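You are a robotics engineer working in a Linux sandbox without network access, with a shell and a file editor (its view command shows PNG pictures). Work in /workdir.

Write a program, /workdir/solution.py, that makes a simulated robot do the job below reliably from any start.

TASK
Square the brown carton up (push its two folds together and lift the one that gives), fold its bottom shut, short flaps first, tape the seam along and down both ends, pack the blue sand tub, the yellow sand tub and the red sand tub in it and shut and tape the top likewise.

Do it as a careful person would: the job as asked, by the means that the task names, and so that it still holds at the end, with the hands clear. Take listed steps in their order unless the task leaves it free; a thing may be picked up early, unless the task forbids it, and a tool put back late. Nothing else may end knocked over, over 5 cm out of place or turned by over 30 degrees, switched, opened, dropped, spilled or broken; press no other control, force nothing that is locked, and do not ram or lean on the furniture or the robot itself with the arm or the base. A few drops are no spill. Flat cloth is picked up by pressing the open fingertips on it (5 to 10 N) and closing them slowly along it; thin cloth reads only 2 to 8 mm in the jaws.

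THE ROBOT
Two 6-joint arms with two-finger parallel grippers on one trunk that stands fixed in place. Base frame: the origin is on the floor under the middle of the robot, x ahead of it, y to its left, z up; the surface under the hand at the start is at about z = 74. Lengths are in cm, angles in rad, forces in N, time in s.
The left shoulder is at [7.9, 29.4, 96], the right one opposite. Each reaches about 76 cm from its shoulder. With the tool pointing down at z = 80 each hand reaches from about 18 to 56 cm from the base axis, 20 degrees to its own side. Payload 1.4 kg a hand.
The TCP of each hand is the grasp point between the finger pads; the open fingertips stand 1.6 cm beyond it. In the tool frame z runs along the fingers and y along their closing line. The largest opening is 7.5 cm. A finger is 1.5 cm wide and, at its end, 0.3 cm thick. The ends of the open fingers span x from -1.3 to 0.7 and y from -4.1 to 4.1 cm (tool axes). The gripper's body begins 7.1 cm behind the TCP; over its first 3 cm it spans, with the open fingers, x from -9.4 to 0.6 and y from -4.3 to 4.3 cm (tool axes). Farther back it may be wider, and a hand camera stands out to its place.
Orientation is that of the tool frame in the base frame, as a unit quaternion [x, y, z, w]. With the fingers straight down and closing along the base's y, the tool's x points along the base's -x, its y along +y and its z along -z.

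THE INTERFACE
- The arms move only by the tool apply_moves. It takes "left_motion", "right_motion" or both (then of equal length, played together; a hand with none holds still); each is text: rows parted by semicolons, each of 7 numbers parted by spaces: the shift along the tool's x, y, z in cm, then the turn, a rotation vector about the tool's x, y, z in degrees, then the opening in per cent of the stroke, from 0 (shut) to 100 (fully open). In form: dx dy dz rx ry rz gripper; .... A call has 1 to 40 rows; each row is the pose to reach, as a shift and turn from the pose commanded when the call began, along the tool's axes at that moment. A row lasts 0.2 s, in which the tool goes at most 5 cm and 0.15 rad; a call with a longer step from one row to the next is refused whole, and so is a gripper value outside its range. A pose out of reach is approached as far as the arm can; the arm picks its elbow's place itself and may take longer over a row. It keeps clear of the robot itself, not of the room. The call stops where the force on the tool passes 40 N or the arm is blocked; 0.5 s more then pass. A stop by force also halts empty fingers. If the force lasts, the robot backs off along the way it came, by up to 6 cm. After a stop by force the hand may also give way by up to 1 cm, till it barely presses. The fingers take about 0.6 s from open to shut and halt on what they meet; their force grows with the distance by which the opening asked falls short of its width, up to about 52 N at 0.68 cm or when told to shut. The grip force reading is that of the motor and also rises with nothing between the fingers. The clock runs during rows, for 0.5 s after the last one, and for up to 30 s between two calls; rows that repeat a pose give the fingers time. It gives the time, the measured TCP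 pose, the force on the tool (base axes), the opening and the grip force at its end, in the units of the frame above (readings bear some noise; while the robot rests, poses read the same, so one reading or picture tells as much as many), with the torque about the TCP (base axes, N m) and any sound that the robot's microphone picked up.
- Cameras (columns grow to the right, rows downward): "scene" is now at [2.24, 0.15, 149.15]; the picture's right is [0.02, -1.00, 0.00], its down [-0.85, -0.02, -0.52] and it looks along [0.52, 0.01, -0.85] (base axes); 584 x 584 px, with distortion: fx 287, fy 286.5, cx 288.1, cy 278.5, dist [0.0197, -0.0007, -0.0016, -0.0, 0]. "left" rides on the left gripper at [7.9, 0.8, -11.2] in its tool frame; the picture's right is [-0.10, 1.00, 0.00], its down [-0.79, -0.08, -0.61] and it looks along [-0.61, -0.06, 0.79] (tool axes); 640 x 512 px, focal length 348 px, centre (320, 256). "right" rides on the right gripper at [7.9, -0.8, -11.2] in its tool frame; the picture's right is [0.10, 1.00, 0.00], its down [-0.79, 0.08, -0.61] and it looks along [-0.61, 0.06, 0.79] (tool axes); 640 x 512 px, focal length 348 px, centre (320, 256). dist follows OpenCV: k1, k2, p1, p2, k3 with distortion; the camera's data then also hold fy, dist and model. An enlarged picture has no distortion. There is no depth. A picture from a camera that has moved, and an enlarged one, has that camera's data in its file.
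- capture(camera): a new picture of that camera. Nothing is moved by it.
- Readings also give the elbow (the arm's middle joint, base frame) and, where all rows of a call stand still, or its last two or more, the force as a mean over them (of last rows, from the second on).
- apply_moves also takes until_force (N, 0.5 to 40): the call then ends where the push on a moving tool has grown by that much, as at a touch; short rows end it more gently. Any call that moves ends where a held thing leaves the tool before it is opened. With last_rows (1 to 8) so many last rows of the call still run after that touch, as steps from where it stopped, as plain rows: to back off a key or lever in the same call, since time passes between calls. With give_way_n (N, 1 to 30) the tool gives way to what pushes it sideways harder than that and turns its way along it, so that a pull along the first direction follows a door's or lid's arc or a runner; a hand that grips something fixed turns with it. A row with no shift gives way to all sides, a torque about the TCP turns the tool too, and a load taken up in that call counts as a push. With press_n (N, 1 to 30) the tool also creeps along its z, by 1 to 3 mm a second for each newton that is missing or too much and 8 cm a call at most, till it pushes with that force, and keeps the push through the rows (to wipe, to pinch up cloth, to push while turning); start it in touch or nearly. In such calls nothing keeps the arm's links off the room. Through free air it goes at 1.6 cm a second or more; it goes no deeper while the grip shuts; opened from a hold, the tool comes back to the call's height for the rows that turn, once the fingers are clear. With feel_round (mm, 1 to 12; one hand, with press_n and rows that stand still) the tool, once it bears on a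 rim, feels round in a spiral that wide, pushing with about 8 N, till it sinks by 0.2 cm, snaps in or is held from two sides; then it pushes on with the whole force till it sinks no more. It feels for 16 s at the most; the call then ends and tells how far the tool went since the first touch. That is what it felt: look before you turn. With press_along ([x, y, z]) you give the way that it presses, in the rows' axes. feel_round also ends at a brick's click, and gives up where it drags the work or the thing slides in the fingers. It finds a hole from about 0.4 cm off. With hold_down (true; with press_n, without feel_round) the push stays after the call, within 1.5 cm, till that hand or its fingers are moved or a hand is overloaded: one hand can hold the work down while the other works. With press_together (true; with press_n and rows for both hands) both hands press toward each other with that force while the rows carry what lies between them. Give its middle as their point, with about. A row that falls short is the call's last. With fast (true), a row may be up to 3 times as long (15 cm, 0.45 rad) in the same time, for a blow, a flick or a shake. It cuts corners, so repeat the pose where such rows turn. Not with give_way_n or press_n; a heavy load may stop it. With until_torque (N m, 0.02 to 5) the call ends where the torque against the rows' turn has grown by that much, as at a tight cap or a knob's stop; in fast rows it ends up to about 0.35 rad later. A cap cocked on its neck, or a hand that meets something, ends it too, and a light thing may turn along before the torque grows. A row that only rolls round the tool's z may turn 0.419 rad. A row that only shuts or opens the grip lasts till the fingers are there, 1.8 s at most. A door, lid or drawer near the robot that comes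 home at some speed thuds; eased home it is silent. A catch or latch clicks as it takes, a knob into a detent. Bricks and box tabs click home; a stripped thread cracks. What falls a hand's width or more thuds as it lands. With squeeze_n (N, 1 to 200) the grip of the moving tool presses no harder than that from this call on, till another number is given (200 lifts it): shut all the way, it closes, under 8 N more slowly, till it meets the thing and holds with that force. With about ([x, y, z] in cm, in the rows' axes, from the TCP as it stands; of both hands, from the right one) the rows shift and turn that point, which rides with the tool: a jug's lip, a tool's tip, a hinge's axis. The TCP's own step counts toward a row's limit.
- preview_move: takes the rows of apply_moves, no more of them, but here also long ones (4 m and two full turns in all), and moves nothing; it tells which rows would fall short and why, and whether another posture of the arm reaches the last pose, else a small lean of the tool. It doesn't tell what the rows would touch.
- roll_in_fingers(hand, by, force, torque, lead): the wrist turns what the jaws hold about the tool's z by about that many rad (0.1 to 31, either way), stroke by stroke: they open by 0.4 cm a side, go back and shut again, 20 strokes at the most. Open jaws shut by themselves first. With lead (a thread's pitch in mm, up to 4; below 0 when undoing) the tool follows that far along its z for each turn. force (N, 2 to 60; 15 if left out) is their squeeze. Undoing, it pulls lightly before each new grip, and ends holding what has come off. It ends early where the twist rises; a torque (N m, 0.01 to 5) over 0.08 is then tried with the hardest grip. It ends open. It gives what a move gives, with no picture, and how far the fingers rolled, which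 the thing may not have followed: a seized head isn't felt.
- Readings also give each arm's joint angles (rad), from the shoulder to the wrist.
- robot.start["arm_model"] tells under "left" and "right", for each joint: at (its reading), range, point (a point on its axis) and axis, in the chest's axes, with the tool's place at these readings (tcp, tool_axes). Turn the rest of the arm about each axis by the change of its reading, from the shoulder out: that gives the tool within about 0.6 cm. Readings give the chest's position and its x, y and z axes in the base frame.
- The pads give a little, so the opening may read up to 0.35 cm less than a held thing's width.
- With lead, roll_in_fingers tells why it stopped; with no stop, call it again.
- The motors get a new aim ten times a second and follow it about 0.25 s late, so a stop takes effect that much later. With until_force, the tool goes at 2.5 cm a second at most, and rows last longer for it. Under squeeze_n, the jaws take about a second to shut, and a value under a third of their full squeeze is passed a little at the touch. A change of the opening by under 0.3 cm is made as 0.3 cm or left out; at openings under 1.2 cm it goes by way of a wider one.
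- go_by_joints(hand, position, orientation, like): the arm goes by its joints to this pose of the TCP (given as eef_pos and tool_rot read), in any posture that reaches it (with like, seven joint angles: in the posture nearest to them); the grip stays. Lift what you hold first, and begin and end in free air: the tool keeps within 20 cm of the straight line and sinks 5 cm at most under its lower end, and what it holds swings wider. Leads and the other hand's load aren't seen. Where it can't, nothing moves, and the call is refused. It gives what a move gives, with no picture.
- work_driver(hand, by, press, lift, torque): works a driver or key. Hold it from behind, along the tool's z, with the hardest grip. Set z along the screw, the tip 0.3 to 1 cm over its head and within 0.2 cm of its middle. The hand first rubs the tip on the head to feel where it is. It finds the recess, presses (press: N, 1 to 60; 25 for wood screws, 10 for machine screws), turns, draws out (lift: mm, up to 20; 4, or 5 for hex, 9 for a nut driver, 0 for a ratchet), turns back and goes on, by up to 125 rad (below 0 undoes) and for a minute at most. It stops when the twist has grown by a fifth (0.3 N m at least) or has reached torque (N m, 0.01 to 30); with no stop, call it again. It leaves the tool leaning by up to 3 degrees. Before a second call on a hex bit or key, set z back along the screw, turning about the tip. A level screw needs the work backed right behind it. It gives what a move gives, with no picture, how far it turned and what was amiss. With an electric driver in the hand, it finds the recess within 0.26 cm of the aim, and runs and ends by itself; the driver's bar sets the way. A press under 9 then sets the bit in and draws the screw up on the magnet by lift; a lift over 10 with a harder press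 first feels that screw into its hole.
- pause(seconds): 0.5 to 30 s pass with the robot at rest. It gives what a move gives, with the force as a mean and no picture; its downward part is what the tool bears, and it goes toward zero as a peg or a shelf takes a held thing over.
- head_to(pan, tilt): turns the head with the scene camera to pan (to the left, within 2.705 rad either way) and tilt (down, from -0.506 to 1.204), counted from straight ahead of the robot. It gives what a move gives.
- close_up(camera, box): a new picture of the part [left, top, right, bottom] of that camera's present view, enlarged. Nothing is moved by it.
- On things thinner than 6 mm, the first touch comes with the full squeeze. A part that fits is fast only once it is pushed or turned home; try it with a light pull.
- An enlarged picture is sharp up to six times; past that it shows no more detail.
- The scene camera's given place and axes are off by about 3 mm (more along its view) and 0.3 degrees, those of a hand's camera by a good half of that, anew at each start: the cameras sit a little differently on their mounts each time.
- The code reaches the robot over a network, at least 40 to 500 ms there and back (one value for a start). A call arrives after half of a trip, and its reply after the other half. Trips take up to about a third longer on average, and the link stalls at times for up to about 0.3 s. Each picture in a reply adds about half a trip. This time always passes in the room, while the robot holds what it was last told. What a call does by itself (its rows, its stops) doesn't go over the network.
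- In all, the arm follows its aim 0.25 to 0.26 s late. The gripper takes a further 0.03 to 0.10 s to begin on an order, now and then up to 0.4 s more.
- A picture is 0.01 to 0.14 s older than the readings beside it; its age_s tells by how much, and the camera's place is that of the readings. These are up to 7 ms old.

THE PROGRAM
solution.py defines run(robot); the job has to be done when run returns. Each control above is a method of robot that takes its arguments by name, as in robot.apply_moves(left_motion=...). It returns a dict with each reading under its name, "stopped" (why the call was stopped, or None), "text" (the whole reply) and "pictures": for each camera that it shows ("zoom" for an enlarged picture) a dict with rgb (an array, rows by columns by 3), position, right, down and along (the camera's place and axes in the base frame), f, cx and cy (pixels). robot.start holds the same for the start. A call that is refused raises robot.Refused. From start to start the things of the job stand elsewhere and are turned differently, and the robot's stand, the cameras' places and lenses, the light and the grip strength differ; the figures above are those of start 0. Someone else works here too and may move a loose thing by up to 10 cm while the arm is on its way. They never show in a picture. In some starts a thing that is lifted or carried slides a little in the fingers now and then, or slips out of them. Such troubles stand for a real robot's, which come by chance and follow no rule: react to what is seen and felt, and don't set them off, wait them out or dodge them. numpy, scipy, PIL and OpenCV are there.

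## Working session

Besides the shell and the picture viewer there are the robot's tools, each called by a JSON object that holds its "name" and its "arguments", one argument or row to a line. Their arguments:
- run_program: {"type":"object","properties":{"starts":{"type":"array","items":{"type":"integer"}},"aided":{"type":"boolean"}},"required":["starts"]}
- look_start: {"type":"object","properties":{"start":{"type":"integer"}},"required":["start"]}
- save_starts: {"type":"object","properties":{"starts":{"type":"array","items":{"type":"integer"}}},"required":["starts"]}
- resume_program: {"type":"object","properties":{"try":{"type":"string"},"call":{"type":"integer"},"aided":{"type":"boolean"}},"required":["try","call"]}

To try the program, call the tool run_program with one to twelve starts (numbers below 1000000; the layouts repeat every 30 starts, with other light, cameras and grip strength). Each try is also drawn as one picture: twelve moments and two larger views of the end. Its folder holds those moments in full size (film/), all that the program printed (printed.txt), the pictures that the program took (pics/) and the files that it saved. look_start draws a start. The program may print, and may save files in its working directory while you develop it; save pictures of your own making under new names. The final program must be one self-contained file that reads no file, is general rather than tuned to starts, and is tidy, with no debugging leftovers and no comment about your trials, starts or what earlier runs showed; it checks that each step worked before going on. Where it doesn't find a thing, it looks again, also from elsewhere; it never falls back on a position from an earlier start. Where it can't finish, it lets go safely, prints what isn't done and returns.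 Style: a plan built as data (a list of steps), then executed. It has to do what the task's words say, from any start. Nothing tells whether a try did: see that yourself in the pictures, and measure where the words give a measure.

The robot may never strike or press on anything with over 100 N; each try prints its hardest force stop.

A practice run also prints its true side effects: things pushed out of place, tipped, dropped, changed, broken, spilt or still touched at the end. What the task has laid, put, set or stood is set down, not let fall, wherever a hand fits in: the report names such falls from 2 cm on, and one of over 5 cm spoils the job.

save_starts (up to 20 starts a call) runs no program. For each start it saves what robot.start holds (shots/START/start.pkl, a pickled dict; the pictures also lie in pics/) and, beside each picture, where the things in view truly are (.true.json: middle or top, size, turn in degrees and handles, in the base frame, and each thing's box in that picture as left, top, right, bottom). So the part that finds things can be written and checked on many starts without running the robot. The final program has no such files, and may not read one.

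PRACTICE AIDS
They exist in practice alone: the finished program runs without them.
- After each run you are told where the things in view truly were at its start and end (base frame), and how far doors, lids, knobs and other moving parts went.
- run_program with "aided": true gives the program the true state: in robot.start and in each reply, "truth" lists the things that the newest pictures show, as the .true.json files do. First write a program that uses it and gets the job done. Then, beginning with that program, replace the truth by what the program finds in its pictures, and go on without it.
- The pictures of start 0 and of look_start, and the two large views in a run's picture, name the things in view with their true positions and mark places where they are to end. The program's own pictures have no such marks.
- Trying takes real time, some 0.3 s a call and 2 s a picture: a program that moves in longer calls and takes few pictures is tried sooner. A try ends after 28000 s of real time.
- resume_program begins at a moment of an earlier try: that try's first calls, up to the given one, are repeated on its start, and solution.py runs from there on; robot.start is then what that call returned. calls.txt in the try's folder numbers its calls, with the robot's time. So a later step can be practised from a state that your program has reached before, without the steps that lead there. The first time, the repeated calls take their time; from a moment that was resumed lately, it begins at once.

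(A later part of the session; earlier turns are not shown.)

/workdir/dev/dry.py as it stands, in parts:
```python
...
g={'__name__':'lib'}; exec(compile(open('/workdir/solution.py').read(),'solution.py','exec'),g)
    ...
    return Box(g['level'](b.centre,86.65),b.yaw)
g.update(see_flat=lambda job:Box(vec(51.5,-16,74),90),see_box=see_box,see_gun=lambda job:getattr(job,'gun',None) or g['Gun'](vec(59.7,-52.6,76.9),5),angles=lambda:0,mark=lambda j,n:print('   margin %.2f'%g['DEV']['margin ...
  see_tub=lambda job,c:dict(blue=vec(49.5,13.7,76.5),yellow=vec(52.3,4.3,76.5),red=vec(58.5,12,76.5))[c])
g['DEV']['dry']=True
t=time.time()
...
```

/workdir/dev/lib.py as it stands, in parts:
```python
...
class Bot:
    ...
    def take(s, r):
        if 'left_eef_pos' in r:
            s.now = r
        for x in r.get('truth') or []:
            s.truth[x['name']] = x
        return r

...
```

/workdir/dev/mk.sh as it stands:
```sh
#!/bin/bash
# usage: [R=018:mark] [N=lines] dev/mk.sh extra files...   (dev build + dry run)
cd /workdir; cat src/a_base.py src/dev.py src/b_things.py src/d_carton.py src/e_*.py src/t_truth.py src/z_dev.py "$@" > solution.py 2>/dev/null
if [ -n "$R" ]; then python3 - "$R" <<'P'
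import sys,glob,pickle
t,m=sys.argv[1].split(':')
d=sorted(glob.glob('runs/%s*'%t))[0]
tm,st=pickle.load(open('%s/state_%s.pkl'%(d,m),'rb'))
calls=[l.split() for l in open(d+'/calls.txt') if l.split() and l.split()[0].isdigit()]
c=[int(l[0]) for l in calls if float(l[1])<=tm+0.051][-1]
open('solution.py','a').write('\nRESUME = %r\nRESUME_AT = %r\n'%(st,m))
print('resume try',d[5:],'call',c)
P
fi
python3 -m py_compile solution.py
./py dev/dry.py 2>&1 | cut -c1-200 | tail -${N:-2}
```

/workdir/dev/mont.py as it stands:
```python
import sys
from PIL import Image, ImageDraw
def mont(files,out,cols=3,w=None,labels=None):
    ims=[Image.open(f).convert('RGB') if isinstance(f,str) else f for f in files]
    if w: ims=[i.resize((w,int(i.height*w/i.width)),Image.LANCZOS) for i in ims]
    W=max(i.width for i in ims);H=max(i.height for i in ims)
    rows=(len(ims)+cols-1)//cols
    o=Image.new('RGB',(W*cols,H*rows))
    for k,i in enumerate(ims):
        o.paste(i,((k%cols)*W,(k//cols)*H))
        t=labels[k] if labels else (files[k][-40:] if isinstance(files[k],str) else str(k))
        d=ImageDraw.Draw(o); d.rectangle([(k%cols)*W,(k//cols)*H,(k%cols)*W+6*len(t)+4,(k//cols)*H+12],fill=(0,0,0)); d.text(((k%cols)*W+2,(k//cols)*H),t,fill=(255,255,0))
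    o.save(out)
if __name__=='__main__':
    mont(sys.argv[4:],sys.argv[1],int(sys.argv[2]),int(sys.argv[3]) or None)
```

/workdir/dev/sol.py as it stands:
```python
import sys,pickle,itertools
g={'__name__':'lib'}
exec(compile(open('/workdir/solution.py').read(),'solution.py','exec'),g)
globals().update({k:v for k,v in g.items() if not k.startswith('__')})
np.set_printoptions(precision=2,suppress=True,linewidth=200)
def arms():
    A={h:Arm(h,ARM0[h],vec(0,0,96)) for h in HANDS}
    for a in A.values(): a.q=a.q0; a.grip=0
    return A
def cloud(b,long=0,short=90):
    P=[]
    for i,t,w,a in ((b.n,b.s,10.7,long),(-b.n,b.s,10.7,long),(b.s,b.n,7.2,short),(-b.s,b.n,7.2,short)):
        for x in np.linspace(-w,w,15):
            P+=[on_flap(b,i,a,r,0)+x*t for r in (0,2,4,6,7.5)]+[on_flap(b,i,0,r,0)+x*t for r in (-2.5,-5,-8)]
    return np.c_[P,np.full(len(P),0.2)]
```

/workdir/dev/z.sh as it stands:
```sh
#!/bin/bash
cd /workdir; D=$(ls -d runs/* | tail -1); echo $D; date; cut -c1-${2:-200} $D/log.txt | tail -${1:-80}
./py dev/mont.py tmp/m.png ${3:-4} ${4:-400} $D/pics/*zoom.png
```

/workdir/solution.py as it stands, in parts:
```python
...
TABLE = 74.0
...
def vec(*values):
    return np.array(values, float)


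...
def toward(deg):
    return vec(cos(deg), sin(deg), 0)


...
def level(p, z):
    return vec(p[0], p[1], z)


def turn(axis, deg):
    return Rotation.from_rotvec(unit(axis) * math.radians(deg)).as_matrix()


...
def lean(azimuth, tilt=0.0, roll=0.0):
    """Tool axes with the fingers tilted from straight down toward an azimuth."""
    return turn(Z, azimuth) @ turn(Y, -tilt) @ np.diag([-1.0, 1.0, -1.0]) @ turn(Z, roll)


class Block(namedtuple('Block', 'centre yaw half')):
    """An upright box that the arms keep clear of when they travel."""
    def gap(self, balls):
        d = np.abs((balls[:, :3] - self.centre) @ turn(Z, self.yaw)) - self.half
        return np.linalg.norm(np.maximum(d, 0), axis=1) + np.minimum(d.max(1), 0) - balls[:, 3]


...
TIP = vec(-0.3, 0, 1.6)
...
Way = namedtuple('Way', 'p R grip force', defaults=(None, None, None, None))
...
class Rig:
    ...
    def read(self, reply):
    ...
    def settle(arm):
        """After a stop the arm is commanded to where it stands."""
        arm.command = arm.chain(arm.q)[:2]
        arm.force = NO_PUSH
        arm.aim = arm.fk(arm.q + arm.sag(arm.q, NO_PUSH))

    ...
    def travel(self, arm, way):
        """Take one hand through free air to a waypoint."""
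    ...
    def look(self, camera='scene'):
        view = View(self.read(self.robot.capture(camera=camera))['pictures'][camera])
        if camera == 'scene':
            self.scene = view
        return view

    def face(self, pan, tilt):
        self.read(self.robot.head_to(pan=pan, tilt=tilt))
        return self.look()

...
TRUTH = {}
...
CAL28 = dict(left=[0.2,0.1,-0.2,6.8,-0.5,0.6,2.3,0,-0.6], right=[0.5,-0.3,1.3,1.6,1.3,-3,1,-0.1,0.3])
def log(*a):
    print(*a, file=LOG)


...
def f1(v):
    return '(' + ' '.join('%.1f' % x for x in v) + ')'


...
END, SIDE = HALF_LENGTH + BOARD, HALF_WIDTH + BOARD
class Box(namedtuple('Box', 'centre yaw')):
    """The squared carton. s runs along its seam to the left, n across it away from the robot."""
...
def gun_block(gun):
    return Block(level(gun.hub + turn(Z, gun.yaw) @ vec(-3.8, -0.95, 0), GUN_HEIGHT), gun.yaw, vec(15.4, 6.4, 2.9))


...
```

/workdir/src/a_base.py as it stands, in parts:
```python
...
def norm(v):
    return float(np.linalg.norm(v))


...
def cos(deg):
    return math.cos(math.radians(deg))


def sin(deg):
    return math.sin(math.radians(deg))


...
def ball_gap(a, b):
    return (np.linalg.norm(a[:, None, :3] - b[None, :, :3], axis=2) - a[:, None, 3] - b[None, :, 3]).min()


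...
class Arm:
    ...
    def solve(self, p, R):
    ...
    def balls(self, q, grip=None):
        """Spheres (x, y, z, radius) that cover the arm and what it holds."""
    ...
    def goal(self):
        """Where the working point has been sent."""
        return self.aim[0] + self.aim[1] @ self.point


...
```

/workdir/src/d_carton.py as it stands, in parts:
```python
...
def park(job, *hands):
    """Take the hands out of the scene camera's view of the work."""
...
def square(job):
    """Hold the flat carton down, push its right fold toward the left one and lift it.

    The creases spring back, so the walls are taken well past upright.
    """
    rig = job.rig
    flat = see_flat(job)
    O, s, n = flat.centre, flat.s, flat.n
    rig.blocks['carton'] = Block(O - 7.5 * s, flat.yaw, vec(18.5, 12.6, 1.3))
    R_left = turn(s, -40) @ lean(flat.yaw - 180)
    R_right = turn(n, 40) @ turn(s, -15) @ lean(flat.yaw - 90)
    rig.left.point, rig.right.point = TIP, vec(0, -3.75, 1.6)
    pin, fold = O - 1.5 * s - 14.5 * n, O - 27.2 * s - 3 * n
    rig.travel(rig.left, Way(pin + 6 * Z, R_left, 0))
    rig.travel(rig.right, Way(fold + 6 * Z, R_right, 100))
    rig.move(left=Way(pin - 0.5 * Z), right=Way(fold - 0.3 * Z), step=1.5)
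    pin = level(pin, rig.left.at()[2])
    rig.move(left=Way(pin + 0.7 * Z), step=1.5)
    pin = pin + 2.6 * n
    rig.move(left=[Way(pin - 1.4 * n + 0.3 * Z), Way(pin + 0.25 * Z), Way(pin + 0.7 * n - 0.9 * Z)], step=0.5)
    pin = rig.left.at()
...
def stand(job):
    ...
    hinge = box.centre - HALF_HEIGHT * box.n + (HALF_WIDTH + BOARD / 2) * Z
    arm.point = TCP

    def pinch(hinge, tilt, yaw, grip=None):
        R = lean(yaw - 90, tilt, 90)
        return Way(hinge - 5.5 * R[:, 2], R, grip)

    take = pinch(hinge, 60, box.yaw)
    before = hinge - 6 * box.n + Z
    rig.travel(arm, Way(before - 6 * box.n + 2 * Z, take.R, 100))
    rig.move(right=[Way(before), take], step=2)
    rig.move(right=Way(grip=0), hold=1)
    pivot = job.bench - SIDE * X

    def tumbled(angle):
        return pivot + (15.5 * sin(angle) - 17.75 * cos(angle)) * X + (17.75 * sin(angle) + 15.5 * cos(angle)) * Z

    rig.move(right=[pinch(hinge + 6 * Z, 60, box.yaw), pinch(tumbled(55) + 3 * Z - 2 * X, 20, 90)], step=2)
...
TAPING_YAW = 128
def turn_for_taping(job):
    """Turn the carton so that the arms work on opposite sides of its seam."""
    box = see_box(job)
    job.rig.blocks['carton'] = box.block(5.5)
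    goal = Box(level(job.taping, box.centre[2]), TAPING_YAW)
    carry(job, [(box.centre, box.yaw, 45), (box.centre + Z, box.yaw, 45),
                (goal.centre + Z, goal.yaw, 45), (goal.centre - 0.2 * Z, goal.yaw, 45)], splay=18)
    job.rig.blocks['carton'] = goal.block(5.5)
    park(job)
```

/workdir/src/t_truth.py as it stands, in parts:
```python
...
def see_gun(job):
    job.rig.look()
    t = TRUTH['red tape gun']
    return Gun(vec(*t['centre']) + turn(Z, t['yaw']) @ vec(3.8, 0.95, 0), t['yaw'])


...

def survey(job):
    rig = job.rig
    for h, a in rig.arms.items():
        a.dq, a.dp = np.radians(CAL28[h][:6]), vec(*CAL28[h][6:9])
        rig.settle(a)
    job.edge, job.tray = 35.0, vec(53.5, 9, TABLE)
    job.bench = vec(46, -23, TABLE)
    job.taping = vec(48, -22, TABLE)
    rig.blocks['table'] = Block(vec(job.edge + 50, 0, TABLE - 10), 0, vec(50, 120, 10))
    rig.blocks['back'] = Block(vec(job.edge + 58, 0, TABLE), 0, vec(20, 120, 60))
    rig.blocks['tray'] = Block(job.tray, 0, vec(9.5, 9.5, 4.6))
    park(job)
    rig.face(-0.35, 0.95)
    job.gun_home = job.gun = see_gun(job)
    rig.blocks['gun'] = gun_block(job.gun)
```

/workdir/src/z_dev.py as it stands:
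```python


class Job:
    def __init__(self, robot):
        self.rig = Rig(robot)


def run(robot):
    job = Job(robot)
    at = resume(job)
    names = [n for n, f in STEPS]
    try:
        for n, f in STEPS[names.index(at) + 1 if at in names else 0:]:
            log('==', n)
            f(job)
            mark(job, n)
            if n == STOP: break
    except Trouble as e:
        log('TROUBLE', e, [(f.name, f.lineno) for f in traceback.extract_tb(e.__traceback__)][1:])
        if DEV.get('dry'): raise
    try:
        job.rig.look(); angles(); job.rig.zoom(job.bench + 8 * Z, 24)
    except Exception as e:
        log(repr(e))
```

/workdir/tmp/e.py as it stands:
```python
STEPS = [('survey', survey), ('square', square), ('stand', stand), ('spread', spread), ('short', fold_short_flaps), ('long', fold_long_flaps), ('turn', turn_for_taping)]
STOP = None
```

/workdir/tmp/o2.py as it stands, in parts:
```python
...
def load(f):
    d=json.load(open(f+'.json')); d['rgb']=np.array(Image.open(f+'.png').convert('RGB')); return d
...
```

```bash
cd /workdir && python3 - <<'P'
p='src/d_carton.py'; s=open(p).read()
s=s.replace("R_left = turn(s, -40) @ lean(flat.yaw - 180)","R_left = turn(s, -38) @ lean(flat.yaw - 180, 25)")
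s=s.replace("rig.left.point, rig.right.point = TIP, vec(0, -3.75, 1.6)\n    pin, fold = O - 1.5 * s","rig.left.point, rig.right.point = vec(0.7, 0, 1.6), vec(0, -3.75, 1.6)\n    pin, fold = O - 1.5 * s")
open(p,'w').write(s)
p='src/t_truth.py'; s=open(p).read()
s=s[:s.index("def survey")]+'''def see_room(job):
    job.rig.look()
    t = [t for n, t in TRUTH.items() if 'shirt' in n][0]
    return round((t['centre'][0] - 17) / 5) * 5.0, level(TRUTH['order tray']['centre'], TABLE)


def survey(job):
    rig = job.rig
    for h, a in rig.arms.items():
        a.dq, a.dp = np.radians(CAL28[h][:6]), vec(*CAL28[h][6:9])
        rig.settle(a)
    job.edge, job.tray = see_room(job)
    job.bench = vec(max(46, job.edge + 11), min(-21, job.tray[1] - 26), TABLE)
    job.taping = vec(max(48, job.edge + 12), min(-21, job.tray[1] - 26), TABLE)
    rig.blocks['table'] = Block(vec(job.edge + 50, 0, TABLE - 10), 0, vec(50, 120, 10))
    rig.blocks['back'] = Block(vec(job.edge + 58, 0, TABLE), 0, vec(20, 120, 60))
    rig.blocks['tray'] = Block(job.tray, 0, vec(9.5, 9.5, 4.6))
    park(job)
    rig.face(-0.35, 0.95)
    job.gun_home = job.gun = see_gun(job)
    rig.blocks['gun'] = gun_block(job.gun)
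'''
open(p,'w').write(s)
p='dev/dry.py'; s=open(p).read()
s=s.replace("g.update(see_flat=lambda job:Box(vec(51.5,-16,74),90)","D=vec(*[float(x) for x in os.environ.get('D','0 0').split()],0)\ng.update(see_room=lambda job:(35+D[0],vec(53.5,9,74)+D),see_flat=lambda job:Box(vec(51.5,-16,74)+D,90)")
s=s.replace("g['Gun'](vec(59.7,-52.6,76.9),5)","g['Gun'](vec(59.7,-52.6,76.9)+D,5)").replace("red=vec(58.5,12,76.5))[c])","red=vec(58.5,12,76.5))[c]+D)")
open(p,'w').write(s)
P
cat > dev/corners.sh <<'P'
#!/bin/bash
# dry-run solution.py (built without R) on the corner layouts
cd /workdir; for d in "0 0" "5 -10" "-5 -10" "5 10" "-5 10"; do ( echo "D=$d: $(D="$d" ./py dev/dry.py 2>&1 | grep -v '^t[0-9]' | awk '/^==/{n=$2;g=99;next} /arms gap/&&!/DRY/{if($3<g)g=$3;next} /margin/{printf "%s %s%s, ",n,$2,(g<99?"/"g:"");next} {print}' | cut -c1-600)" ) & done; wait
P
chmod +x dev/corners.sh; dev/mk.sh tmp/e.py; dev/corners.sh; nproc
```

```text
   margin 0.25
DRY OK arms gap -0.0 time 314 cpu 3.1
D=5 -10: survey 0.26, UNREACHABLE travel left [ 42.  -27.5  80. ] [ 1.18  1.47  0.24  0.62  1.94 -0.68] -0.314
TROUBLE the left hand cannot reach its place [('square', 553), ('travel', 374)]
DRY FAIL Trouble('the left hand cannot reach its place') [('run', 824), ('square', 553), ('travel', 374)]
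D=5 10: survey 0.26, square 0.38/1.3, UNREACHABLE travel right [39.4 -6.  92.5] [ 0.82  0.02  2.51 -0.3   2.24  2.06] -0.054
TROUBLE the right hand cannot reach its place [('stand', 596), ('travel', 374)]
DRY FAIL Trouble('the right hand cannot reach its place') [('run', 824), ('stand', 596), ('travel', 374)]
D=-5 10: survey 0.26, square 0.38/1.8, UNREACHABLE travel right [29.4 -6.  92.5] [ 1.16 -0.2   2.63  0.07  2.47  2.06] -0.377
TROUBLE the right hand cannot reach its place [('stand', 596), ('travel', 374)]
DRY FAIL Trouble('the right hand cannot reach its place') [('run', 824), ('stand', 596), ('travel', 374)]
D=-5 -10: survey 0.26, square 0.09/2.1, stand -0.02, spread 0.38/1.2, UNREACHABLE left [ 46.  -20.8  95.1] [ 0.9   1.05  0.43  0.82  1.47 -0.14] -0.023
TROUBLE the left hand cannot reach its place [('fold_short_flaps', 671), ('move', 294), ('commands', 310)]
DRY FAIL Trouble('the left hand cannot reach its place') [('run', 824), ('fold_short_flaps', 671), ('move', 294), ('commands', 310)]
D=0 0: survey 0.26, square 0.37/1.8, stand 0.08, spread 0.38/1.2, short 0.28/1.7, long 0.35/0.0, turn 0.25, DRY OK arms gap -0.0 time 314 cpu 4.1
2
```

```bash
cd /workdir && cat > tmp/lay.py <<'P'
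import json,glob,numpy as np,pickle
L=[]
for k in range(30):
    T={}
    for f in glob.glob('shots/%d/pics/*.true.json'%k):
        for t in json.load(open(f))['things']: T.setdefault(t['name'],t)
    s=[t for n,t in T.items() if 'shirt' in n][0]['centre']
    d=[round((s[0]-52)/5)*5,round((s[1]-35.5)/5)*5]
    tr=T.get('order tray',dict(centre=[53.5+d[0],9+d[1]],yaw=-90))
    tubs={c:T[c+' sand tub']['centre'] for c in ('blue','yellow','red') if c+' sand tub' in T}
    L.append(dict(d=d,tray=tr['centre'][:2]+[tr['yaw']],tubs=tubs))
    print(k,d,L[-1]['tray'],tubs)
pickle.dump(L,open('dev/layouts.pkl','wb'))
P
./py tmp/lay.py | cut -c1-150
./py - <<'P'
import pickle,glob
for k in range(12):
    p,t=pickle.load(open('runs/007_start%d/survey.pkl'%k,'rb'))
    t={x['name']:x for x in (t.values() if isinstance(t,dict) else t)}
    print(k,[(n,x['centre'][:2],x.get('yaw')) for n,x in t.items() if not any(w in n for w in ('carton ','tray','shirt','tub'))])
P
```

```text
0 [-5, 5] [50.7, 16.4, -88.0] {'blue': [46.5, 21.0, 76.5], 'yellow': [49.6, 11.7, 76.5], 'red': [55.6, 19.5, 76.5]}
1 [0, 0] [52.7, 9.3, -89.0] {'blue': [48.6, 13.9, 76.5], 'yellow': [51.6, 4.6, 76.5], 'red': [57.7, 12.4, 76.5]}
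2 [5, 0] [52.2, 10.2, -107.0] {'blue': [49.7, 15.9, 76.5], 'yellow': [49.7, 6.1, 76.5], 'red': [57.8, 11.7, 76.5]}
3 [0, 0] [52.3, 10.4, -77.0] {'blue': [47.4, 14.1, 76.5], 'yellow': [52.2, 5.6, 76.5], 'red': [56.6, 14.4, 76.5]}
4 [0, 0] [55.6, 9.1, -93.0] {'blue': [51.9, 14.1, 76.5], 'yellow': [54.1, 4.5, 76.5], 'red': [60.8, 11.9, 76.5]}
5 [-5, 10] [50.6, 18.4, -104.0] {'blue': [47.8, 23.9, 76.5], 'yellow': [48.4, 14.1, 76.5], 'red': [56.2, 20.2, 76.5]}
6 [0, 0] [52.5, 10.4, -95.0] {'blue': [49.0, 15.4, 76.5], 'yellow': [50.9, 5.8, 76.5], 'red': [57.8, 12.9, 76.5]}
7 [-5, 0] [53.5, 10.3, -80.0] {'blue': [48.8, 14.2, 76.5], 'yellow': [53.1, 5.4, 76.5], 'red': [58.0, 14.1, 76.5]}
8 [5, 5] [58.5, 14, -90] {'blue': [51.2, 20.7, 76.5], 'yellow': [55.1, 11.7, 76.5], 'red': [60.4, 20.0, 76.5]}
9 [0, -5] [53.5, 3.7, -89.0] {'blue': [49.4, 8.3, 76.5], 'yellow': [52.3, -1.1, 76.5], 'red': [58.4, 6.8, 76.5]}
10 [-5, 5] [47.9, 16.3, -81.0] {'blue': [43.2, 20.3, 76.5], 'yellow': [47.5, 11.5, 76.5], 'red': [52.3, 20.1, 76.5]}
11 [0, -5] [52.7, 4.6, -77.0] {'blue': [47.7, 8.3, 76.5], 'yellow': [52.6, -0.2, 76.5], 'red': [56.9, 8.7, 76.5]}
12 [-5, 5] [47.7, 15.7, -85.0] {'blue': [43.3, 20.0, 76.5], 'yellow': [47.0, 10.9, 76.5], 'red': [52.4, 19.2, 76.5]}
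13 [0, 0] [53.0, 10.0, -76.0] {'blue': [48.0, 13.7, 76.5], 'yellow': [53.0, 5.2, 76.5], 'red': [57.2, 14.1, 76.5]}
14 [0, -10] [53.5, -1.0, -90.0] {'blue': [49.5, 3.7, 76.5], 'yellow': [52.3, -5.7, 76.5], 'red': [58.5, 2.0, 76.5]}
15 [0, -5] [52.8, 4.6, -92.0] {'blue': [48.9, 9.4, 76.5], 'yellow': [51.4, -0.1, 76.5], 'red': [57.9, 7.4, 76.5]}
16 [0, 0] [52.9, 8.6, -107.0] {'blue': [50.5, 14.3, 76.5], 'yellow': [50.4, 4.5, 76.5], 'red': [58.6, 10.0, 76.5]}
17 [5, -5] [55.2, 4.0, -69.0] {'blue': [49.8, 7.0, 76.5], 'yellow': [55.7, -0.9, 76.5], 'red': [58.8, 8.5, 76.5]}
18 [0, 0] [51.7, 10.6, -80.0] {'blue': [46.9, 14.5, 76.5], 'yellow': [51.4, 5.8, 76.5], 'red': [56.1, 14.5, 76.5]}
19 [5, 5] [57.3, 13.2, -101.0] {'blue': [54.3, 18.6, 76.5], 'yellow': [55.2, 8.8, 76.5], 'red': [62.8, 15.2, 76.5]}
20 [5, 0] [53.8, 8.7, -91.0] {'blue': [49.9, 13.5, 76.5], 'yellow': [52.6, 4.1, 76.5], 'red': [58.8, 11.7, 76.5]}
21 [0, 0] [50.5, 10.2, -97.0] {'blue': [47.1, 15.3, 76.5], 'yellow': [48.7, 5.6, 76.5], 'red': [55.8, 12.6, 76.5]}
22 [0, 5] [50.7, 13.3, -92.0] {'blue': [46.9, 18.2, 76.5], 'yellow': [49.4, 8.7, 76.5], 'red': [55.8, 16.2, 76.5]}
23 [-5, -10] [52.8, -0.2, -94.0] {'blue': [49.1, 4.8, 76.5], 'yellow': [51.3, -4.8, 76.5], 'red': [58.0, 2.5, 76.5]}
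24 [0, 0] [53.6, 8.7, -84.0] {'blue': [49.1, 12.9, 76.5], 'yellow': [52.9, 3.9, 76.5], 'red': [58.3, 12.2, 76.5]}
25 [-5, 10] [48.5, 19.0, -90.0] {'blue': [44.5, 23.7, 76.5], 'yellow': [47.3, 14.3, 76.5], 'red': [53.5, 22.0, 76.5]}
26 [0, 0] [53.6, 8.7, -103.0] {'blue': [50.8, 14.2, 76.5], 'yellow': [51.3, 4.4, 76.5], 'red': [59.1, 10.5, 76.5]}
27 [0, 10] [52.8, 19.9, -111.0] {'blue': [50.7, 25.7, 76.5], 'yellow': [50.0, 15.9, 76.5], 'red': [58.5, 21.0, 76.5]}
28 [0, 0] [53.5, 9.0, -90.0] {'blue': [49.5, 13.7, 76.5], 'yellow': [52.3, 4.3, 76.5], 'red': [58.5, 12.0, 76.5]}
29 [0, 0] [53.5, 9.0, -90.0] {'blue': [49.5, 13.7, 76.5], 'yellow': [52.3, 4.3, 76.5], 'red': [58.5, 12.0, 76.5]}
0 [('brown carton', [41.3, -13.9], -98.0), ('red tape gun', [51.3, -51.8], -8.0), ('tea towel', [47.7, -68.9], None)]
1 [('brown carton', [46.4, -19.4], -78.0)]
2 [('brown carton', [51.5, -18.0], -82.0)]
3 [('brown carton', [48.0, -17.2], -98.0)]
4 [('brown carton', [47.2, -16.1], -82.0)]
5 [('brown carton', [42.8, -6.4], -90.0), ('tea towel', [47.7, -63.9], None)]
6 [('brown carton', [46.3, -19.6], -61.0)]
7 [('white dish', [67.5, 38.0], -90.0), ('brown carton', [42.9, -18.2], -100.0)]
8 [('brown carton', [52.7, -12.0], -88.0)]
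9 [('brown carton', [46.4, -23.1], -98.0)]
10 [('brown carton', [41.4, -14.9], -96.0), ('red tape gun', [51.2, -51.1], -11.0), ('tea towel', [47.7, -68.9], None)]
11 [('brown carton', [47.3, -22.4], -97.0)]
```

```bash
cd /workdir && python3 - <<'P'
p='dev/dry.py'; s=open(p).read()
a=s.index("D=vec("); b=s.index("g['DEV']['dry']=True")
s=s[:a]+'''LAY=pickle.load(open('/workdir/dev/layouts.pkl','rb'))[int(os.environ.get('L',28))]
D=vec(*LAY['d'],0)
g.update(see_room=lambda job:(35+D[0],g['Block'](vec(*LAY['tray'][:2],74),LAY['tray'][2],vec(9.5,9.5,4.6))),see_flat=lambda job:job.flat,see_box=see_box,
  see_gun=lambda job:getattr(job,'gun',None) or g['Gun'](vec(59.7,-53.6,76.9)+D,0),angles=lambda:0,mark=lambda j,n:print('   margin %.2f'%g['DEV']['margin']) or g['DEV'].update(margin=9),
  see_tub=lambda job,c:vec(*LAY['tubs'][c]))
'''+s[b:]
open(p,'w').write(s)
p='src/t_truth.py'; s=open(p).read()
s=s[:s.index("def see_room")]+'''def see_room(job):
    job.rig.look()
    t = [t for n, t in TRUTH.items() if 'shirt' in n][0]
    return round((t['centre'][0] - 17) / 5) * 5.0, Block(level(TRUTH['order tray']['centre'], TABLE), TRUTH['order tray']['yaw'], vec(9.5, 9.5, 4.6))


def free_spot(job, x, y, yaw, length, width):
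    """The place nearest to (x, y), to the right of the tray, where an outline of these half sizes is clear of it."""
    corners = [(a, b, 0) for a in np.linspace(-length, length, 13) for b in np.linspace(-width, width, 13)] @ turn(Z, yaw).T
    while job.rig.blocks['tray'].gap(np.c_[corners + (x, y, TABLE), np.zeros(len(corners))]).min() < 1.2:
        y -= 0.25
    return vec(x, y, TABLE)


def survey(job):
    rig = job.rig
    for h, a in rig.arms.items():
        a.dq, a.dp = np.radians(CAL28[h][:6]), vec(*CAL28[h][6:9])
        rig.settle(a)
    job.edge, rig.blocks['tray'] = see_room(job)
    job.flat = Box(free_spot(job, job.edge + 16.5, -18, 85, 11.4, 12.6), 85)
    job.bench = free_spot(job, max(46, job.edge + 10), -20, 90, END, SIDE + 1.5)
    job.taping = free_spot(job, max(48, job.edge + 11), -21, TAPING_YAW, END, SIDE)
    log('SPOTS', f1(job.flat.centre), f1(job.bench), f1(job.taping))
    rig.blocks['table'] = Block(vec(job.edge + 50, 0, TABLE - 10), 0, vec(50, 120, 10))
    rig.blocks['back'] = Block(vec(job.edge + 58, 0, TABLE), 0, vec(20, 120, 60))
    park(job)
    rig.face(-0.35, 0.95)
    job.gun_home = job.gun = see_gun(job)
    rig.blocks['gun'] = gun_block(job.gun)
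'''
open(p,'w').write(s)
p='src/d_carton.py'; s=open(p).read()
s=s.replace("""        R = lean(yaw - 90, tilt, 90)
        return Way(hinge - 5.5 * R[:, 2], R, grip)
""","""        R = lean(yaw - 90, tilt, 90)
        return Way(hinge - 5.5 * R[:, 2] - 2 * toward(yaw), R @ turn(Y, -20), grip)
""")
s=s.replace("rig.travel(arm, Way(before - 6 * box.n + 2 * Z, take.R, 100))","before = before - 3 * box.s\n    rig.travel(arm, Way(before - 5 * box.n - 2 * box.s + 2 * Z, take.R, 100))")
open(p,'w').write(s)
P
cat > dev/corners.sh <<'P'
#!/bin/bash
# dry-run solution.py (built without R) on the corner layouts
cd /workdir; printf '%s\n' ${@:-28 14 23 17 8 25 27 0} | xargs -P2 -I{} bash -c 'echo "L={}: $(L={} ./py dev/dry.py 2>&1 | grep -v "^t[0-9]\|^TROUBLE" | awk -f dev/corners.awk | tr "\n" " " | cut -c1-700)"'
P
cat > dev/corners.awk <<'P'
/^==/{n=$2;g=99;next}
/arms gap/&&!/DRY/{if($3<g)g=$3;next}
/margin/{printf "%s %s%s, ",n,$2,(g<99?"/"g:"");next}
{print}
P
dev/mk.sh tmp/e.py; dev/corners.sh
```

```text
TROUBLE the right hand cannot reach its place [('stand', 597), ('travel', 374)]
DRY FAIL Trouble('the right hand cannot reach its place') [('run', 834), ('stand', 597), ('travel', 374)]
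L=28: SPOTS (51.5 -18.0 74.0) (46.0 -20.0 74.0) (48.0 -21.0 74.0) survey 0.26, square 0.38/1.5, UNREACHABLE travel right [ 35.1 -21.6  92.5] [ 0.69 -0.38  2.75  0.12  2.51  2.06] -0.175 DRY FAIL Trouble('the right hand cannot reach its place') [('run', 834), ('stand', 597), ('travel', 374)] 
L=23: SPOTS (46.5 -22.0 74.0) (46.0 -22.5 74.0) (48.0 -24.5 74.0) survey 0.26, square 0.36/1.8, UNREACHABLE travel right [ 30.1 -25.6  92.5] [ 0.7  -0.81  2.89  0.42  2.51  2.06] -0.19 DRY FAIL Trouble('the right hand cannot reach its place') [('run', 834), ('stand', 597), ('travel', 374)] 
L=14: SPOTS (51.5 -24.0 74.0) (46.0 -23.2 74.0) (48.0 -25.5 74.0) survey 0.26, square 0.24/1.6, stand 0.11, spread 0.38/1.2, short 0.21/1.7, long 0.29/0.0, UNREACHABLE right [ 54.5 -40.4  90.5] [-0.52  1.35  0.17  1.54  0.72  0.3 ] -0.027 DRY FAIL Trouble('the right hand cannot reach its place') [('run', 834), ('turn_for_taping', 746), ('carry', 735), ('go', 722), ('move', 294), ('commands', 310)] 
L=8: SPOTS (56.5 -18.0 74.0) (50.0 -20.0 74.0) (51.0 -21.0 74.0) survey 0.26, square 0.34/1.3, UNREACHABLE travel right [ 40.1 -21.6  92.5] [ 0.54 -0.19  2.66 -0.13  2.41  2.06] -0.032 DRY FAIL Trouble('the right hand cannot reach its place') [('run', 834), ('stand', 597), ('travel', 374)] 
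L=17: SPOTS (56.5 -21.5 74.0) (50.0 -21.0 74.0) (51.0 -23.2 74.0) survey 0.26, square 0.22/1.4, stand 0.08, spread 0.38/1.2, short 0.24/1.7, long 0.34/0.0, UNREACHABLE right [ 58.2 -36.8  89.1] [-0.43  1.45  0.03  1.54  0.72  0.44] -0.038 DRY FAIL Trouble('the right hand cannot reach its place') [('run', 834), ('turn_for_taping', 746), ('carry', 735), ('go', 722), ('move', 294), ('commands', 310)] 
L=25: SPOTS (46.5 -18.0 74.0) (46.0 -20.0 74.0) (48.0 -21.0 74.0) survey 0.26, square 0.38/1.8, UNREACHABLE travel right [ 30.1 -21.6  92.5] [ 0.9  -0.54  2.76  0.56  2.6   2.06] -0.452 DRY FAIL Trouble('the right hand cannot reach its place') [('run', 834), ('stand', 597), ('travel', 374)] 
L=0: SPOTS (46.5 -18.0 74.0) (46.0 -20.0 74.0) (48.0 -21.0 74.0) survey 0.26, square 0.38/1.8, UNREACHABLE travel right [ 30.1 -21.6  92.5] [ 0.9  -0.54  2.76  0.56  2.6   2.06] -0.452 DRY FAIL Trouble('the right hand cannot reach its place') [('run', 834), ('stand', 597), ('travel', 374)] 
L=27: SPOTS (51.5 -18.0 74.0) (46.0 -20.0 74.0) (48.0 -21.0 74.0) survey 0.26, square 0.38/1.5, UNREACHABLE travel right [ 35.1 -21.6  92.5] [ 0.69 -0.38  2.75  0.12  2.51  2.06] -0.175 DRY FAIL Trouble('the right hand cannot reach its place') [('run', 834), ('stand', 597), ('travel', 374)] 
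```

```bash
cd /workdir && python3 - <<'P'
p='src/d_carton.py'; s=open(p).read()
s=s.replace("""        return Way(hinge - 5.5 * R[:, 2] - 2 * toward(yaw), R @ turn(Y, -20), grip)
""","""        return Way(hinge - 5.5 * R[:, 2] - 5 * toward(yaw), R, grip)
""")
s=s.replace("before = before - 3 * box.s\n    rig.travel(arm, Way(before - 5 * box.n - 2 * box.s + 2 * Z, take.R, 100))","rig.travel(arm, Way(before - 5 * box.n + 2 * Z, take.R, 100))")
s=s.replace("before = hinge - 6 * box.n + Z","before = hinge - 6 * box.n - 5 * box.s + Z")
s=s.replace("""[(box.centre, box.yaw, 45), (box.centre + Z, box.yaw, 45),
                (goal.centre + Z, goal.yaw, 45), (goal.centre - 0.2 * Z, goal.yaw, 45)], splay=18)""","""[(box.centre, box.yaw, 60), (box.centre + Z, box.yaw, 60),
                (goal.centre + Z, goal.yaw, 60), (goal.centre - 0.2 * Z, goal.yaw, 60)], splay=18)""")
open(p,'w').write(s)
p='src/t_truth.py'; s=open(p).read()
s=s.replace("free_spot(job, job.edge + 16.5, -18, 85, 11.4, 12.6), 85)","free_spot(job, max(52, job.edge + 16), -19, 90, 11.4, 12.6), 90)")
open(p,'w').write(s)
P
dev/mk.sh tmp/e.py; dev/corners.sh
```

```text
   margin 0.38
DRY OK arms gap -0.0 time 311 cpu 3.0
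L=14: SPOTS (52.0 -23.2 74.0) (46.0 -23.2 74.0) (48.0 -25.5 74.0) survey 0.26, square 0.04/1.9, stand 0.10, spread 0.38/1.2, short 0.21/1.7, long 0.29/0.0, turn 0.17, DRY OK arms gap -0.0 time 316 cpu 2.9 
L=28: SPOTS (52.0 -19.0 74.0) (46.0 -20.0 74.0) (48.0 -21.0 74.0) survey 0.26, square 0.26/1.8, stand 0.10, spread 0.38/1.2, short 0.30/1.7, long 0.37/0.0, turn 0.38, DRY OK arms gap -0.0 time 311 cpu 3.0 
L=17: SPOTS (56.0 -21.0 74.0) (50.0 -21.0 74.0) (51.0 -23.2 74.0) survey 0.26, UNREACHABLE travel right [ 53.  -48.2  80. ] [-0.55  1.32  0.43  1.44  0.82 -0.44] -0.12 DRY FAIL Trouble('the right hand cannot reach its place') [('run', 833), ('square', 554), ('travel', 374)] 
L=23: SPOTS (52.0 -23.0 74.0) (46.0 -22.5 74.0) (48.0 -24.5 74.0) survey 0.26, square 0.06/1.9, stand 0.10, spread 0.38/1.2, short 0.23/1.7, long 0.31/0.0, turn 0.26, DRY OK arms gap -0.0 time 314 cpu 2.9 
L=8: SPOTS (56.0 -19.0 74.0) (50.0 -20.0 74.0) (51.0 -21.0 74.0) survey 0.26, square 0.07/1.6, stand 0.21, spread 0.38/1.2, short 0.27/1.7, long 0.36/0.0, turn 0.38, DRY OK arms gap -0.0 time 312 cpu 3.1 
L=25: SPOTS (52.0 -19.0 74.0) (46.0 -20.0 74.0) (48.0 -21.0 74.0) survey 0.26, square 0.26/1.8, stand 0.10, spread 0.38/1.2, short 0.30/1.7, long 0.37/0.0, turn 0.38, DRY OK arms gap -0.0 time 311 cpu 3.1 
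L=27: SPOTS (52.0 -19.0 74.0) (46.0 -20.0 74.0) (48.0 -21.0 74.0) survey 0.26, square 0.26/1.8, stand 0.10, spread 0.38/1.2, short 0.30/1.7, long 0.37/0.0, turn 0.38, DRY OK arms gap -0.0 time 311 cpu 3.2 
L=0: SPOTS (52.0 -19.0 74.0) (46.0 -20.0 74.0) (48.0 -21.0 74.0) survey 0.26, square 0.26/1.8, stand 0.10, spread 0.38/1.2, short 0.30/1.7, long 0.37/0.0, turn 0.38, DRY OK arms gap -0.0 time 311 cpu 3.1 
```

```bash
cd /workdir && sed -i 's/R_right = turn(n, 40) @ turn(s, -15) @ lean(flat.yaw - 90)/R_right = turn(n, 40) @ turn(s, -27) @ lean(flat.yaw - 90)/' src/d_carton.py && dev/mk.sh tmp/e.py; dev/corners.sh 17 14
```

```text
   margin 0.38
DRY OK arms gap -1.0 time 310 cpu 3.1
L=17: SPOTS (56.0 -21.0 74.0) (50.0 -21.0 74.0) (51.0 -23.2 74.0) survey 0.26, square 0.38/-1.2, stand 0.21, spread 0.38/1.2, short 0.24/1.7, long 0.34/0.0, turn 0.26, DRY OK arms gap -1.2 time 312 cpu 2.9 
L=14: SPOTS (52.0 -23.2 74.0) (46.0 -23.2 74.0) (48.0 -25.5 74.0) survey 0.26, square 0.38/-0.9, stand 0.10, spread 0.38/1.2, short 0.21/1.7, long 0.29/0.0, turn 0.17, DRY OK arms gap -0.9 time 314 cpu 3.0 
```

{"name": "run_program", "arguments": {
  "starts": [28],
  "aided": true
}}

```text
start 28: the program crashed; ended at 68 s after 22 calls; force stops 0; side effects: none; picture: runs/039_start28/film.png
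truly, at the start (base frame, cm): brown carton middle [51.5, -16.0, 74.2], turned -90.0 degrees; blue sand tub middle [49.5, 13.7, 76.5], turned -109.0 degrees; brown carton inside top [47.0, -16.0, 81.8], turned -90.0 degrees; yellow sand tub middle [52.3, 4.3, 76.5], turned -71.0 degrees; red sand tub middle [58.5, 12.0, 76.5], turned -102.0 degrees; brown carton left bottom flap middle [43.0, -12.5, 74.8], turned to 0.0 degrees (shut 90.0, open 0.0); brown carton front bottom flap middle [42.6, -16.0, 74.2], turned to 0.0 degrees (shut 90.0, open 0.0); brown carton back bottom flap middle [42.6, -31.0, 75.1], turned to 0.0 degrees (shut 90.0, open 0.0); brown carton left wall middle [51.5, -12.5, 74.8], turned to 2.0 degrees (shut 90.0, open 0.0); brown carton back wall middle [51.5, -31.0, 75.1], turned to 178.0 degrees (shut 90.0, open 0.0); brown carton left top flap middle [60.0, -12.5, 74.8], turned to 0.0 degrees (shut 90.0, open 0.0); brown carton front top flap middle [60.4, -16.0, 74.2], turned to 0.0 degrees (shut 90.0, open 0.0); folded yellow t-shirt middle [51.8, 35.8, 77.1], turned -89.0 degrees; folded yellow t-shirt middle [52.9, 35.1, 75.0], turned -91.0 degrees; brown carton back top flap middle [60.4, -31.0, 75.1], turned to 0.0 degrees (shut 90.0, open 0.0); order tray middle [53.5, 9.0, 74.6], turned -90.0 degrees
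truly, at the end (base frame, cm): brown carton middle [52.8, -16.1, 74.2], turned -90.0 degrees; blue sand tub middle [49.5, 13.7, 76.5], turned -109.0 degrees; yellow sand tub middle [52.3, 4.3, 76.5], turned -71.0 degrees; red sand tub middle [58.5, 12.0, 76.5], turned -102.0 degrees; brown carton right bottom flap middle [44.4, -28.5, 81.7], turned to -0.0 degrees (shut 90.0, open 0.0); folded yellow t-shirt middle [51.8, 35.8, 77.1], turned -89.0 degrees; folded yellow t-shirt middle [52.9, 35.1, 75.0], turned -91.0 degrees; brown carton back bottom flap middle [43.9, -18.6, 89.3], turned to 0.0 degrees (shut 90.0, open 0.0); red tape gun middle [56.0, -54.0, 76.9], turned 5.0 degrees
truly, parts that move: brown carton left bottom flap turns from 90 (shut) to 0 (open) degrees: 0 at the start, 0 to 0.2 on the way, 0.2 at the end; brown carton front bottom flap turns from 90 (shut) to 0 (open) degrees: 0 at the start, -0.1 to 0 on the way, -0.1 at the end; brown carton back bottom flap turns from 90 (shut) to 0 (open) degrees: 0 at the start, 0 to 0 on the way, 0 at the end; brown carton left wall turns from 90 (shut) to 0 (open) degrees: 2 at the start, 2 to 127.9 on the way, 80.3 at the end; brown carton back wall turns from 90 (shut) to 0 (open) degrees: 178 at the start, 52.1 to 178 on the way, 99.7 at the end; brown carton left top flap turns from 90 (shut) to 0 (open) degrees: 0 at the start, 0 to 0 on the way, 0 at the end; brown carton front top flap turns from 90 (shut) to 0 (open) degrees: 0 at the start, 0 to 0 on the way, 0 at the end; brown carton back top flap turns from 90 (shut) to 0 (open) degrees: 0 at the start, 0 to 0 on the way, 0 at the end
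Traceback (most recent call last):
  File "solution.py", line 833, in run
    f(job)
    ~^^^^^
  File "solution.py", line 585, in stand
    box = see_box(job)
  File "solution.py", line 774, in see_box
    C, yaw, a = carton_truth(job)
                ~~~~~~~~~~~~^^^^^
  File "solution.py", line 756, in carton_truth
    w = -unit(next(t['axis'] for n, t in T.items() if n.endswith('wall')))
              ~~~~^^^^^^^^^^^^^^^^^^^^^^^^^^^^^^^^^^^^^^^^^^^^^^^^^^^^^^^
StopIteration
```

```bash
cd /workdir && dev/z.sh 100
```

```text
runs/039_start28
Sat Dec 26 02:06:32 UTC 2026
== survey
SPOTS (52.0 -19.0 74.0) (46.0 -20.0 74.0) (48.0 -21.0 74.0)
t4 l (22.0 42.0 97.0) e(0.0 -0.1 0.0) w7.5 
t10 r (20.0 -50.0 97.0) e(0.1 0.0 -0.1) w7.5 
MARK survey 11.1
== square
CARTON (51.5 -23.5 74.6) yaw 90 w (1.0 -0.0 -0.0) 2.0
   ANG Bbf=0 Bw=178 [51.5, -16.0, 74.2] -90.0 0
t20 l (37.0 -17.5 80.0) e(0.1 -0.0 -0.2) w0.0 
t25 r (48.5 -43.2 80.0) e(0.1 -0.1 0.1) w7.5 
t26 l (37.0 -17.5 73.5) e(0.1 -0.3 1.0) w0.0 r (48.5 -43.2 73.7) e(0.2 -0.3 0.8) w7.5 
t28 l (37.0 -17.5 75.2) e(-0.0 0.1 -0.4) w0.0 
t30 l (40.3 -17.5 73.6) e(0.0 -0.6 1.2) w0.0 
t32 l (40.3 -18.1 74.8) e(-0.4 -0.1 -0.5) F(1.0 0.0 -10.0) w0.0 
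t34 r (48.5 -41.5 74.3) e(0.3 -0.2 0.3) F(0.0 4.0 0.0) w7.5 
   ANG Bbf=0 Btf=0 Bw=176 fbf=-0 ftf=0 lbf=0 ltf=0 lw=4 [52.7, -16.2, 74.2] -90.0 0
t42 r (48.5 -17.1 83.7) e(0.4 -2.4 1.9) w7.5  the left forearm leant on something, up to 17 N
   ANG Bbf=0 Btf=0 Bw=52 fbf=-0 ftf=0 lbf=0 ltf=0 lw=128 [52.8, -16.1, 74.2] -90.0 0
t51 r (48.5 -31.6 87.2) e(-0.0 0.1 -0.0) w7.5  the left forearm leant on something, up to 18 N
t53 l (35.3 -18.1 80.8) e(0.1 -0.2 -0.1) w0.0 r (48.5 -35.6 91.2) e(0.1 0.2 0.1) w7.5 
t62 l (29.0 39.9 103.1) e(0.1 0.1 0.2) w0.0 
t65 l (22.0 42.0 97.0) e(0.2 0.1 0.4) w0.0 
t68 r (20.0 -50.0 97.0) e(0.1 -0.0 -0.0) w7.5 
MARK square 67.9
== standTraceback (most recent call last):
  File "/workdir/dev/mont.py", line 15, in <module>
    mont(sys.argv[4:],sys.argv[1],int(sys.argv[2]),int(sys.argv[3]) or None)
    ~~~~^^^^^^^^^^^^^^^^^^^^^^^^^^^^^^^^^^^^^^^^^^^^^^^^^^^^^^^^^^^^^^^^^^^^
  File "/workdir/dev/mont.py", line 4, in mont
    ims=[Image.open(f).convert('RGB') if isinstance(f,str) else f for f in files]
         ~~~~~~~~~~^^^
    fp = builtins.open(filename, "rb")
FileNotFoundError: [Errno 2] No such file or directory: 'runs/039_start28/pics/*zoom.png'
```

```bash
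cd /workdir && ls runs/039_start28/pics runs/039_start28/film | tr '\n' ' '; ./py dev/mont.py tmp/m.png 3 520 $(ls runs/039_start28/pics/*scene.png | tail -1) $(ls runs/039_start28/film/*.png | sed -n '7p;8p')
```

```text
runs/039_start28/film: 00_0s.png 01_0s.png 02_11s.png 03_12s.png 04_12s.png 05_20s.png 06_32s.png 07_42s.png 08_48s.png 09_62s.png 10_68s.png 11_68s.png  runs/039_start28/pics: 000_left.json 000_left.png 000_right.json 000_right.png 000_scene.json 000_scene.png 001_scene.json 001_scene.png 006_scene.json 006_scene.png 007_scene.json 007_scene.png 008_scene.json 008_scene.png 030_scene.json 030_scene.png 
```

View /workdir/tmp/m.png

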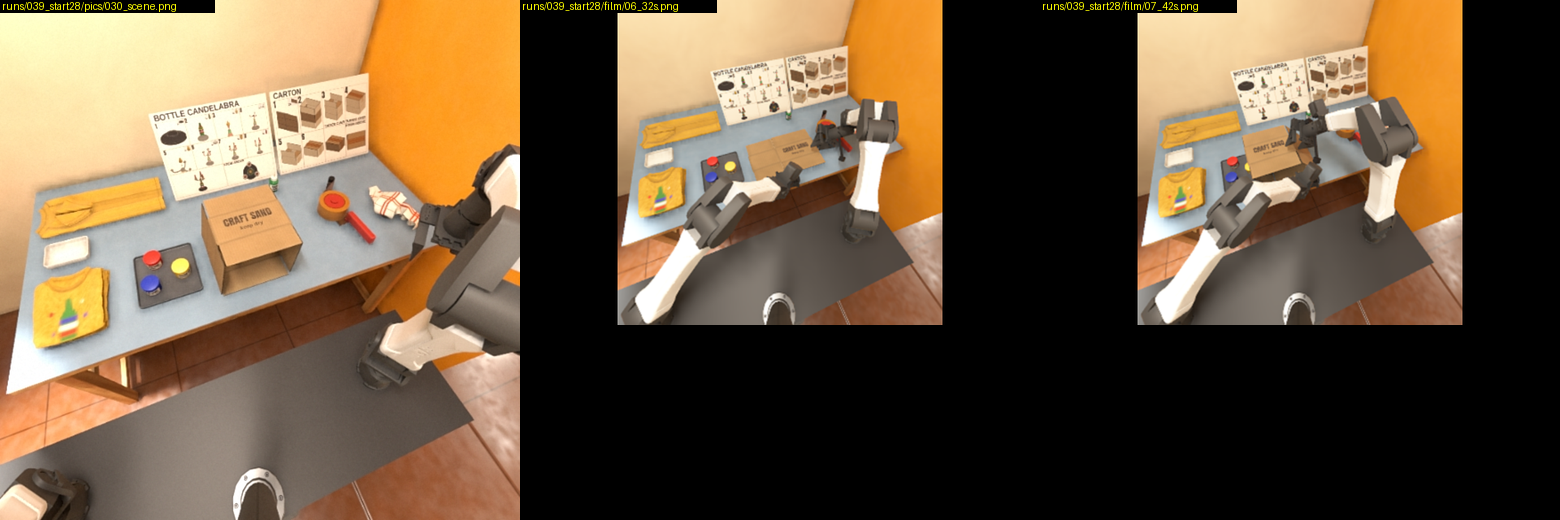

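```bash
cd /workdir && cat > tmp/s.py <<'P'
from sol import *
A=arms(); L,Rr=A['left'],A['right']
def tube(O,yaw,a):
    s,n=toward(yaw),toward(yaw-90); d=-cos(a)*s+sin(a)*Z
    c=[O+11*s,O-11*s,O-11*s+15*d,O+11*s+15*d]
    P=[c[i]+(c[(i+1)%4]-c[i])*t+w*n+.35*Z for i in (1,2,3) for t in np.linspace(0,1,12) for w in (-12.5,-9,-5,0,5,12.5)]
    return np.c_[P,np.full(len(P),.3)]
def ev(O,yaw,fw,sd,rf,rs0,rs1,v=0):
    s,n=toward(yaw),toward(yaw-90)
    RL=turn(s,-fw)@lean(yaw-180,sd); pin=O-1.5*s-12.4*n+.3*Z
    m=[]
    for p in (pin-2*n+6*Z,pin-5*n+6*Z,pin):
        ql,mm=L.solve(p-RL@vec(.7,0,1.6),RL); m.append(mm)
    bl=L.balls(ql,0); g=[];mr=[];gc=[]
    for a in (0,45,90,110,135):
        t=np.clip(a/90,0,1)
        RR=turn(n,40+(rs0-40)*t)@turn(s,-(rf+(rs1-rf)*t))@lean(yaw-90)
        p=O-11*s+.5*Z-3*n+15*(sin(a)*Z-cos(a)*s)
        qr,mm=Rr.solve(p+(6*Z if a==0 else 0)-RR@vec(0,-3.75,1.2),RR); mr.append(mm)
        br=Rr.balls(qr,100); g.append(ball_gap(bl,br)); gc.append(ball_gap(bl[[2,5,*range(6,len(bl))]],tube(O,yaw,a)))
        if v:
            D=np.linalg.norm(bl[:,None,:3]-br[None,:,:3],axis=2)-bl[:,None,3]-br[None,:,3]; print(a,np.unravel_index(D.argmin(),D.shape),round(D.min(),1),round(gc[-1],1))
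    if v: print(bl[12:27])
    return min(m),min(mr),min(g),min(gc)
ev(vec(52.5,-16,74),90,38,25,27,40,27,1)
for fw,sd,rf,rs0,rs1 in itertools.product((38,),(15,25),(27,),(40,),(27,15,5,-5)):
    print(fw,sd,rf,rs0,rs1,*[np.array(ev(vec(*O,74),90,fw,sd,rf,rs0,rs1)) for O in ((52,-19),(57,-21),(53,-23.5))])
P
./py tmp/s.py
```

```text
0 (np.int64(17), np.int64(29)) 17.3 4.7
45 (np.int64(7), np.int64(0)) 16.2 1.4
90 (np.int64(17), np.int64(16)) 7.3 3.3
110 (np.int64(17), np.int64(16)) 3.1 3.1
135 (np.int64(17), np.int64(16)) -0.1 1.5
[[ 30.91 -16.16  86.07   3.4 ]
 [ 28.62 -14.43  89.     3.6 ]
 [ 32.57 -10.36  83.94   1.2 ]
 [ 33.35  -7.64  82.94   1.2 ]
 [ 34.46  -4.96  81.52   1.9 ]
 [ 30.73 -18.62  93.2    3.7 ]
 [ 17.17   8.02 109.56   6.  ]
 [ 27.49 -12.25  91.78   3.8 ]
 [ 20.84   0.81 110.42   3.9 ]
 [ 21.76  -1.   107.78   3.9 ]
 [ 22.68  -2.81 105.13   3.9 ]
 [ 23.61  -4.63 102.49   3.9 ]
 [ 24.53  -6.44  99.85   3.9 ]
 [ 25.45  -8.25  97.21   3.9 ]
 [ 26.37 -10.06  94.57   3.9 ]]
38 15 27 40 27 [0.77 0.72 1.37 1.52] [-0.08  0.56  1.    2.34] [-0.12  0.53  1.37  2.48]
38 15 27 40 15 [0.77 0.54 2.92 1.52] [-0.08  0.33  3.06  2.34] [-0.12  0.35  3.58  2.48]
38 15 27 40 5 [0.77 0.17 5.07 1.52] [-0.08 -0.15  4.02  2.34] [-0.12 -0.05  6.03  2.48]
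38 15 27 40 -5 [ 0.77 -0.26  4.56  1.52] [-0.08 -0.4  -1.8   2.34] [-0.12 -0.45  5.25  2.48]
38 25 27 40 27 [0.94 0.72 0.03 1.39] [ 0.74  0.56 -0.22  1.39] [0.7  0.53 0.1  1.39]
38 25 27 40 15 [0.94 0.54 2.53 1.39] [0.74 0.33 2.33 1.39] [0.7  0.35 2.59 1.39]
38 25 27 40 5 [0.94 0.17 5.11 1.39] [ 0.74 -0.15  4.92  1.39] [ 0.7  -0.05  5.17  1.39]
38 25 27 40 -5 [ 0.94 -0.26  6.9   1.39] [ 0.74 -0.4  -0.72  1.39] [ 0.7  -0.45  5.25  1.39]
```

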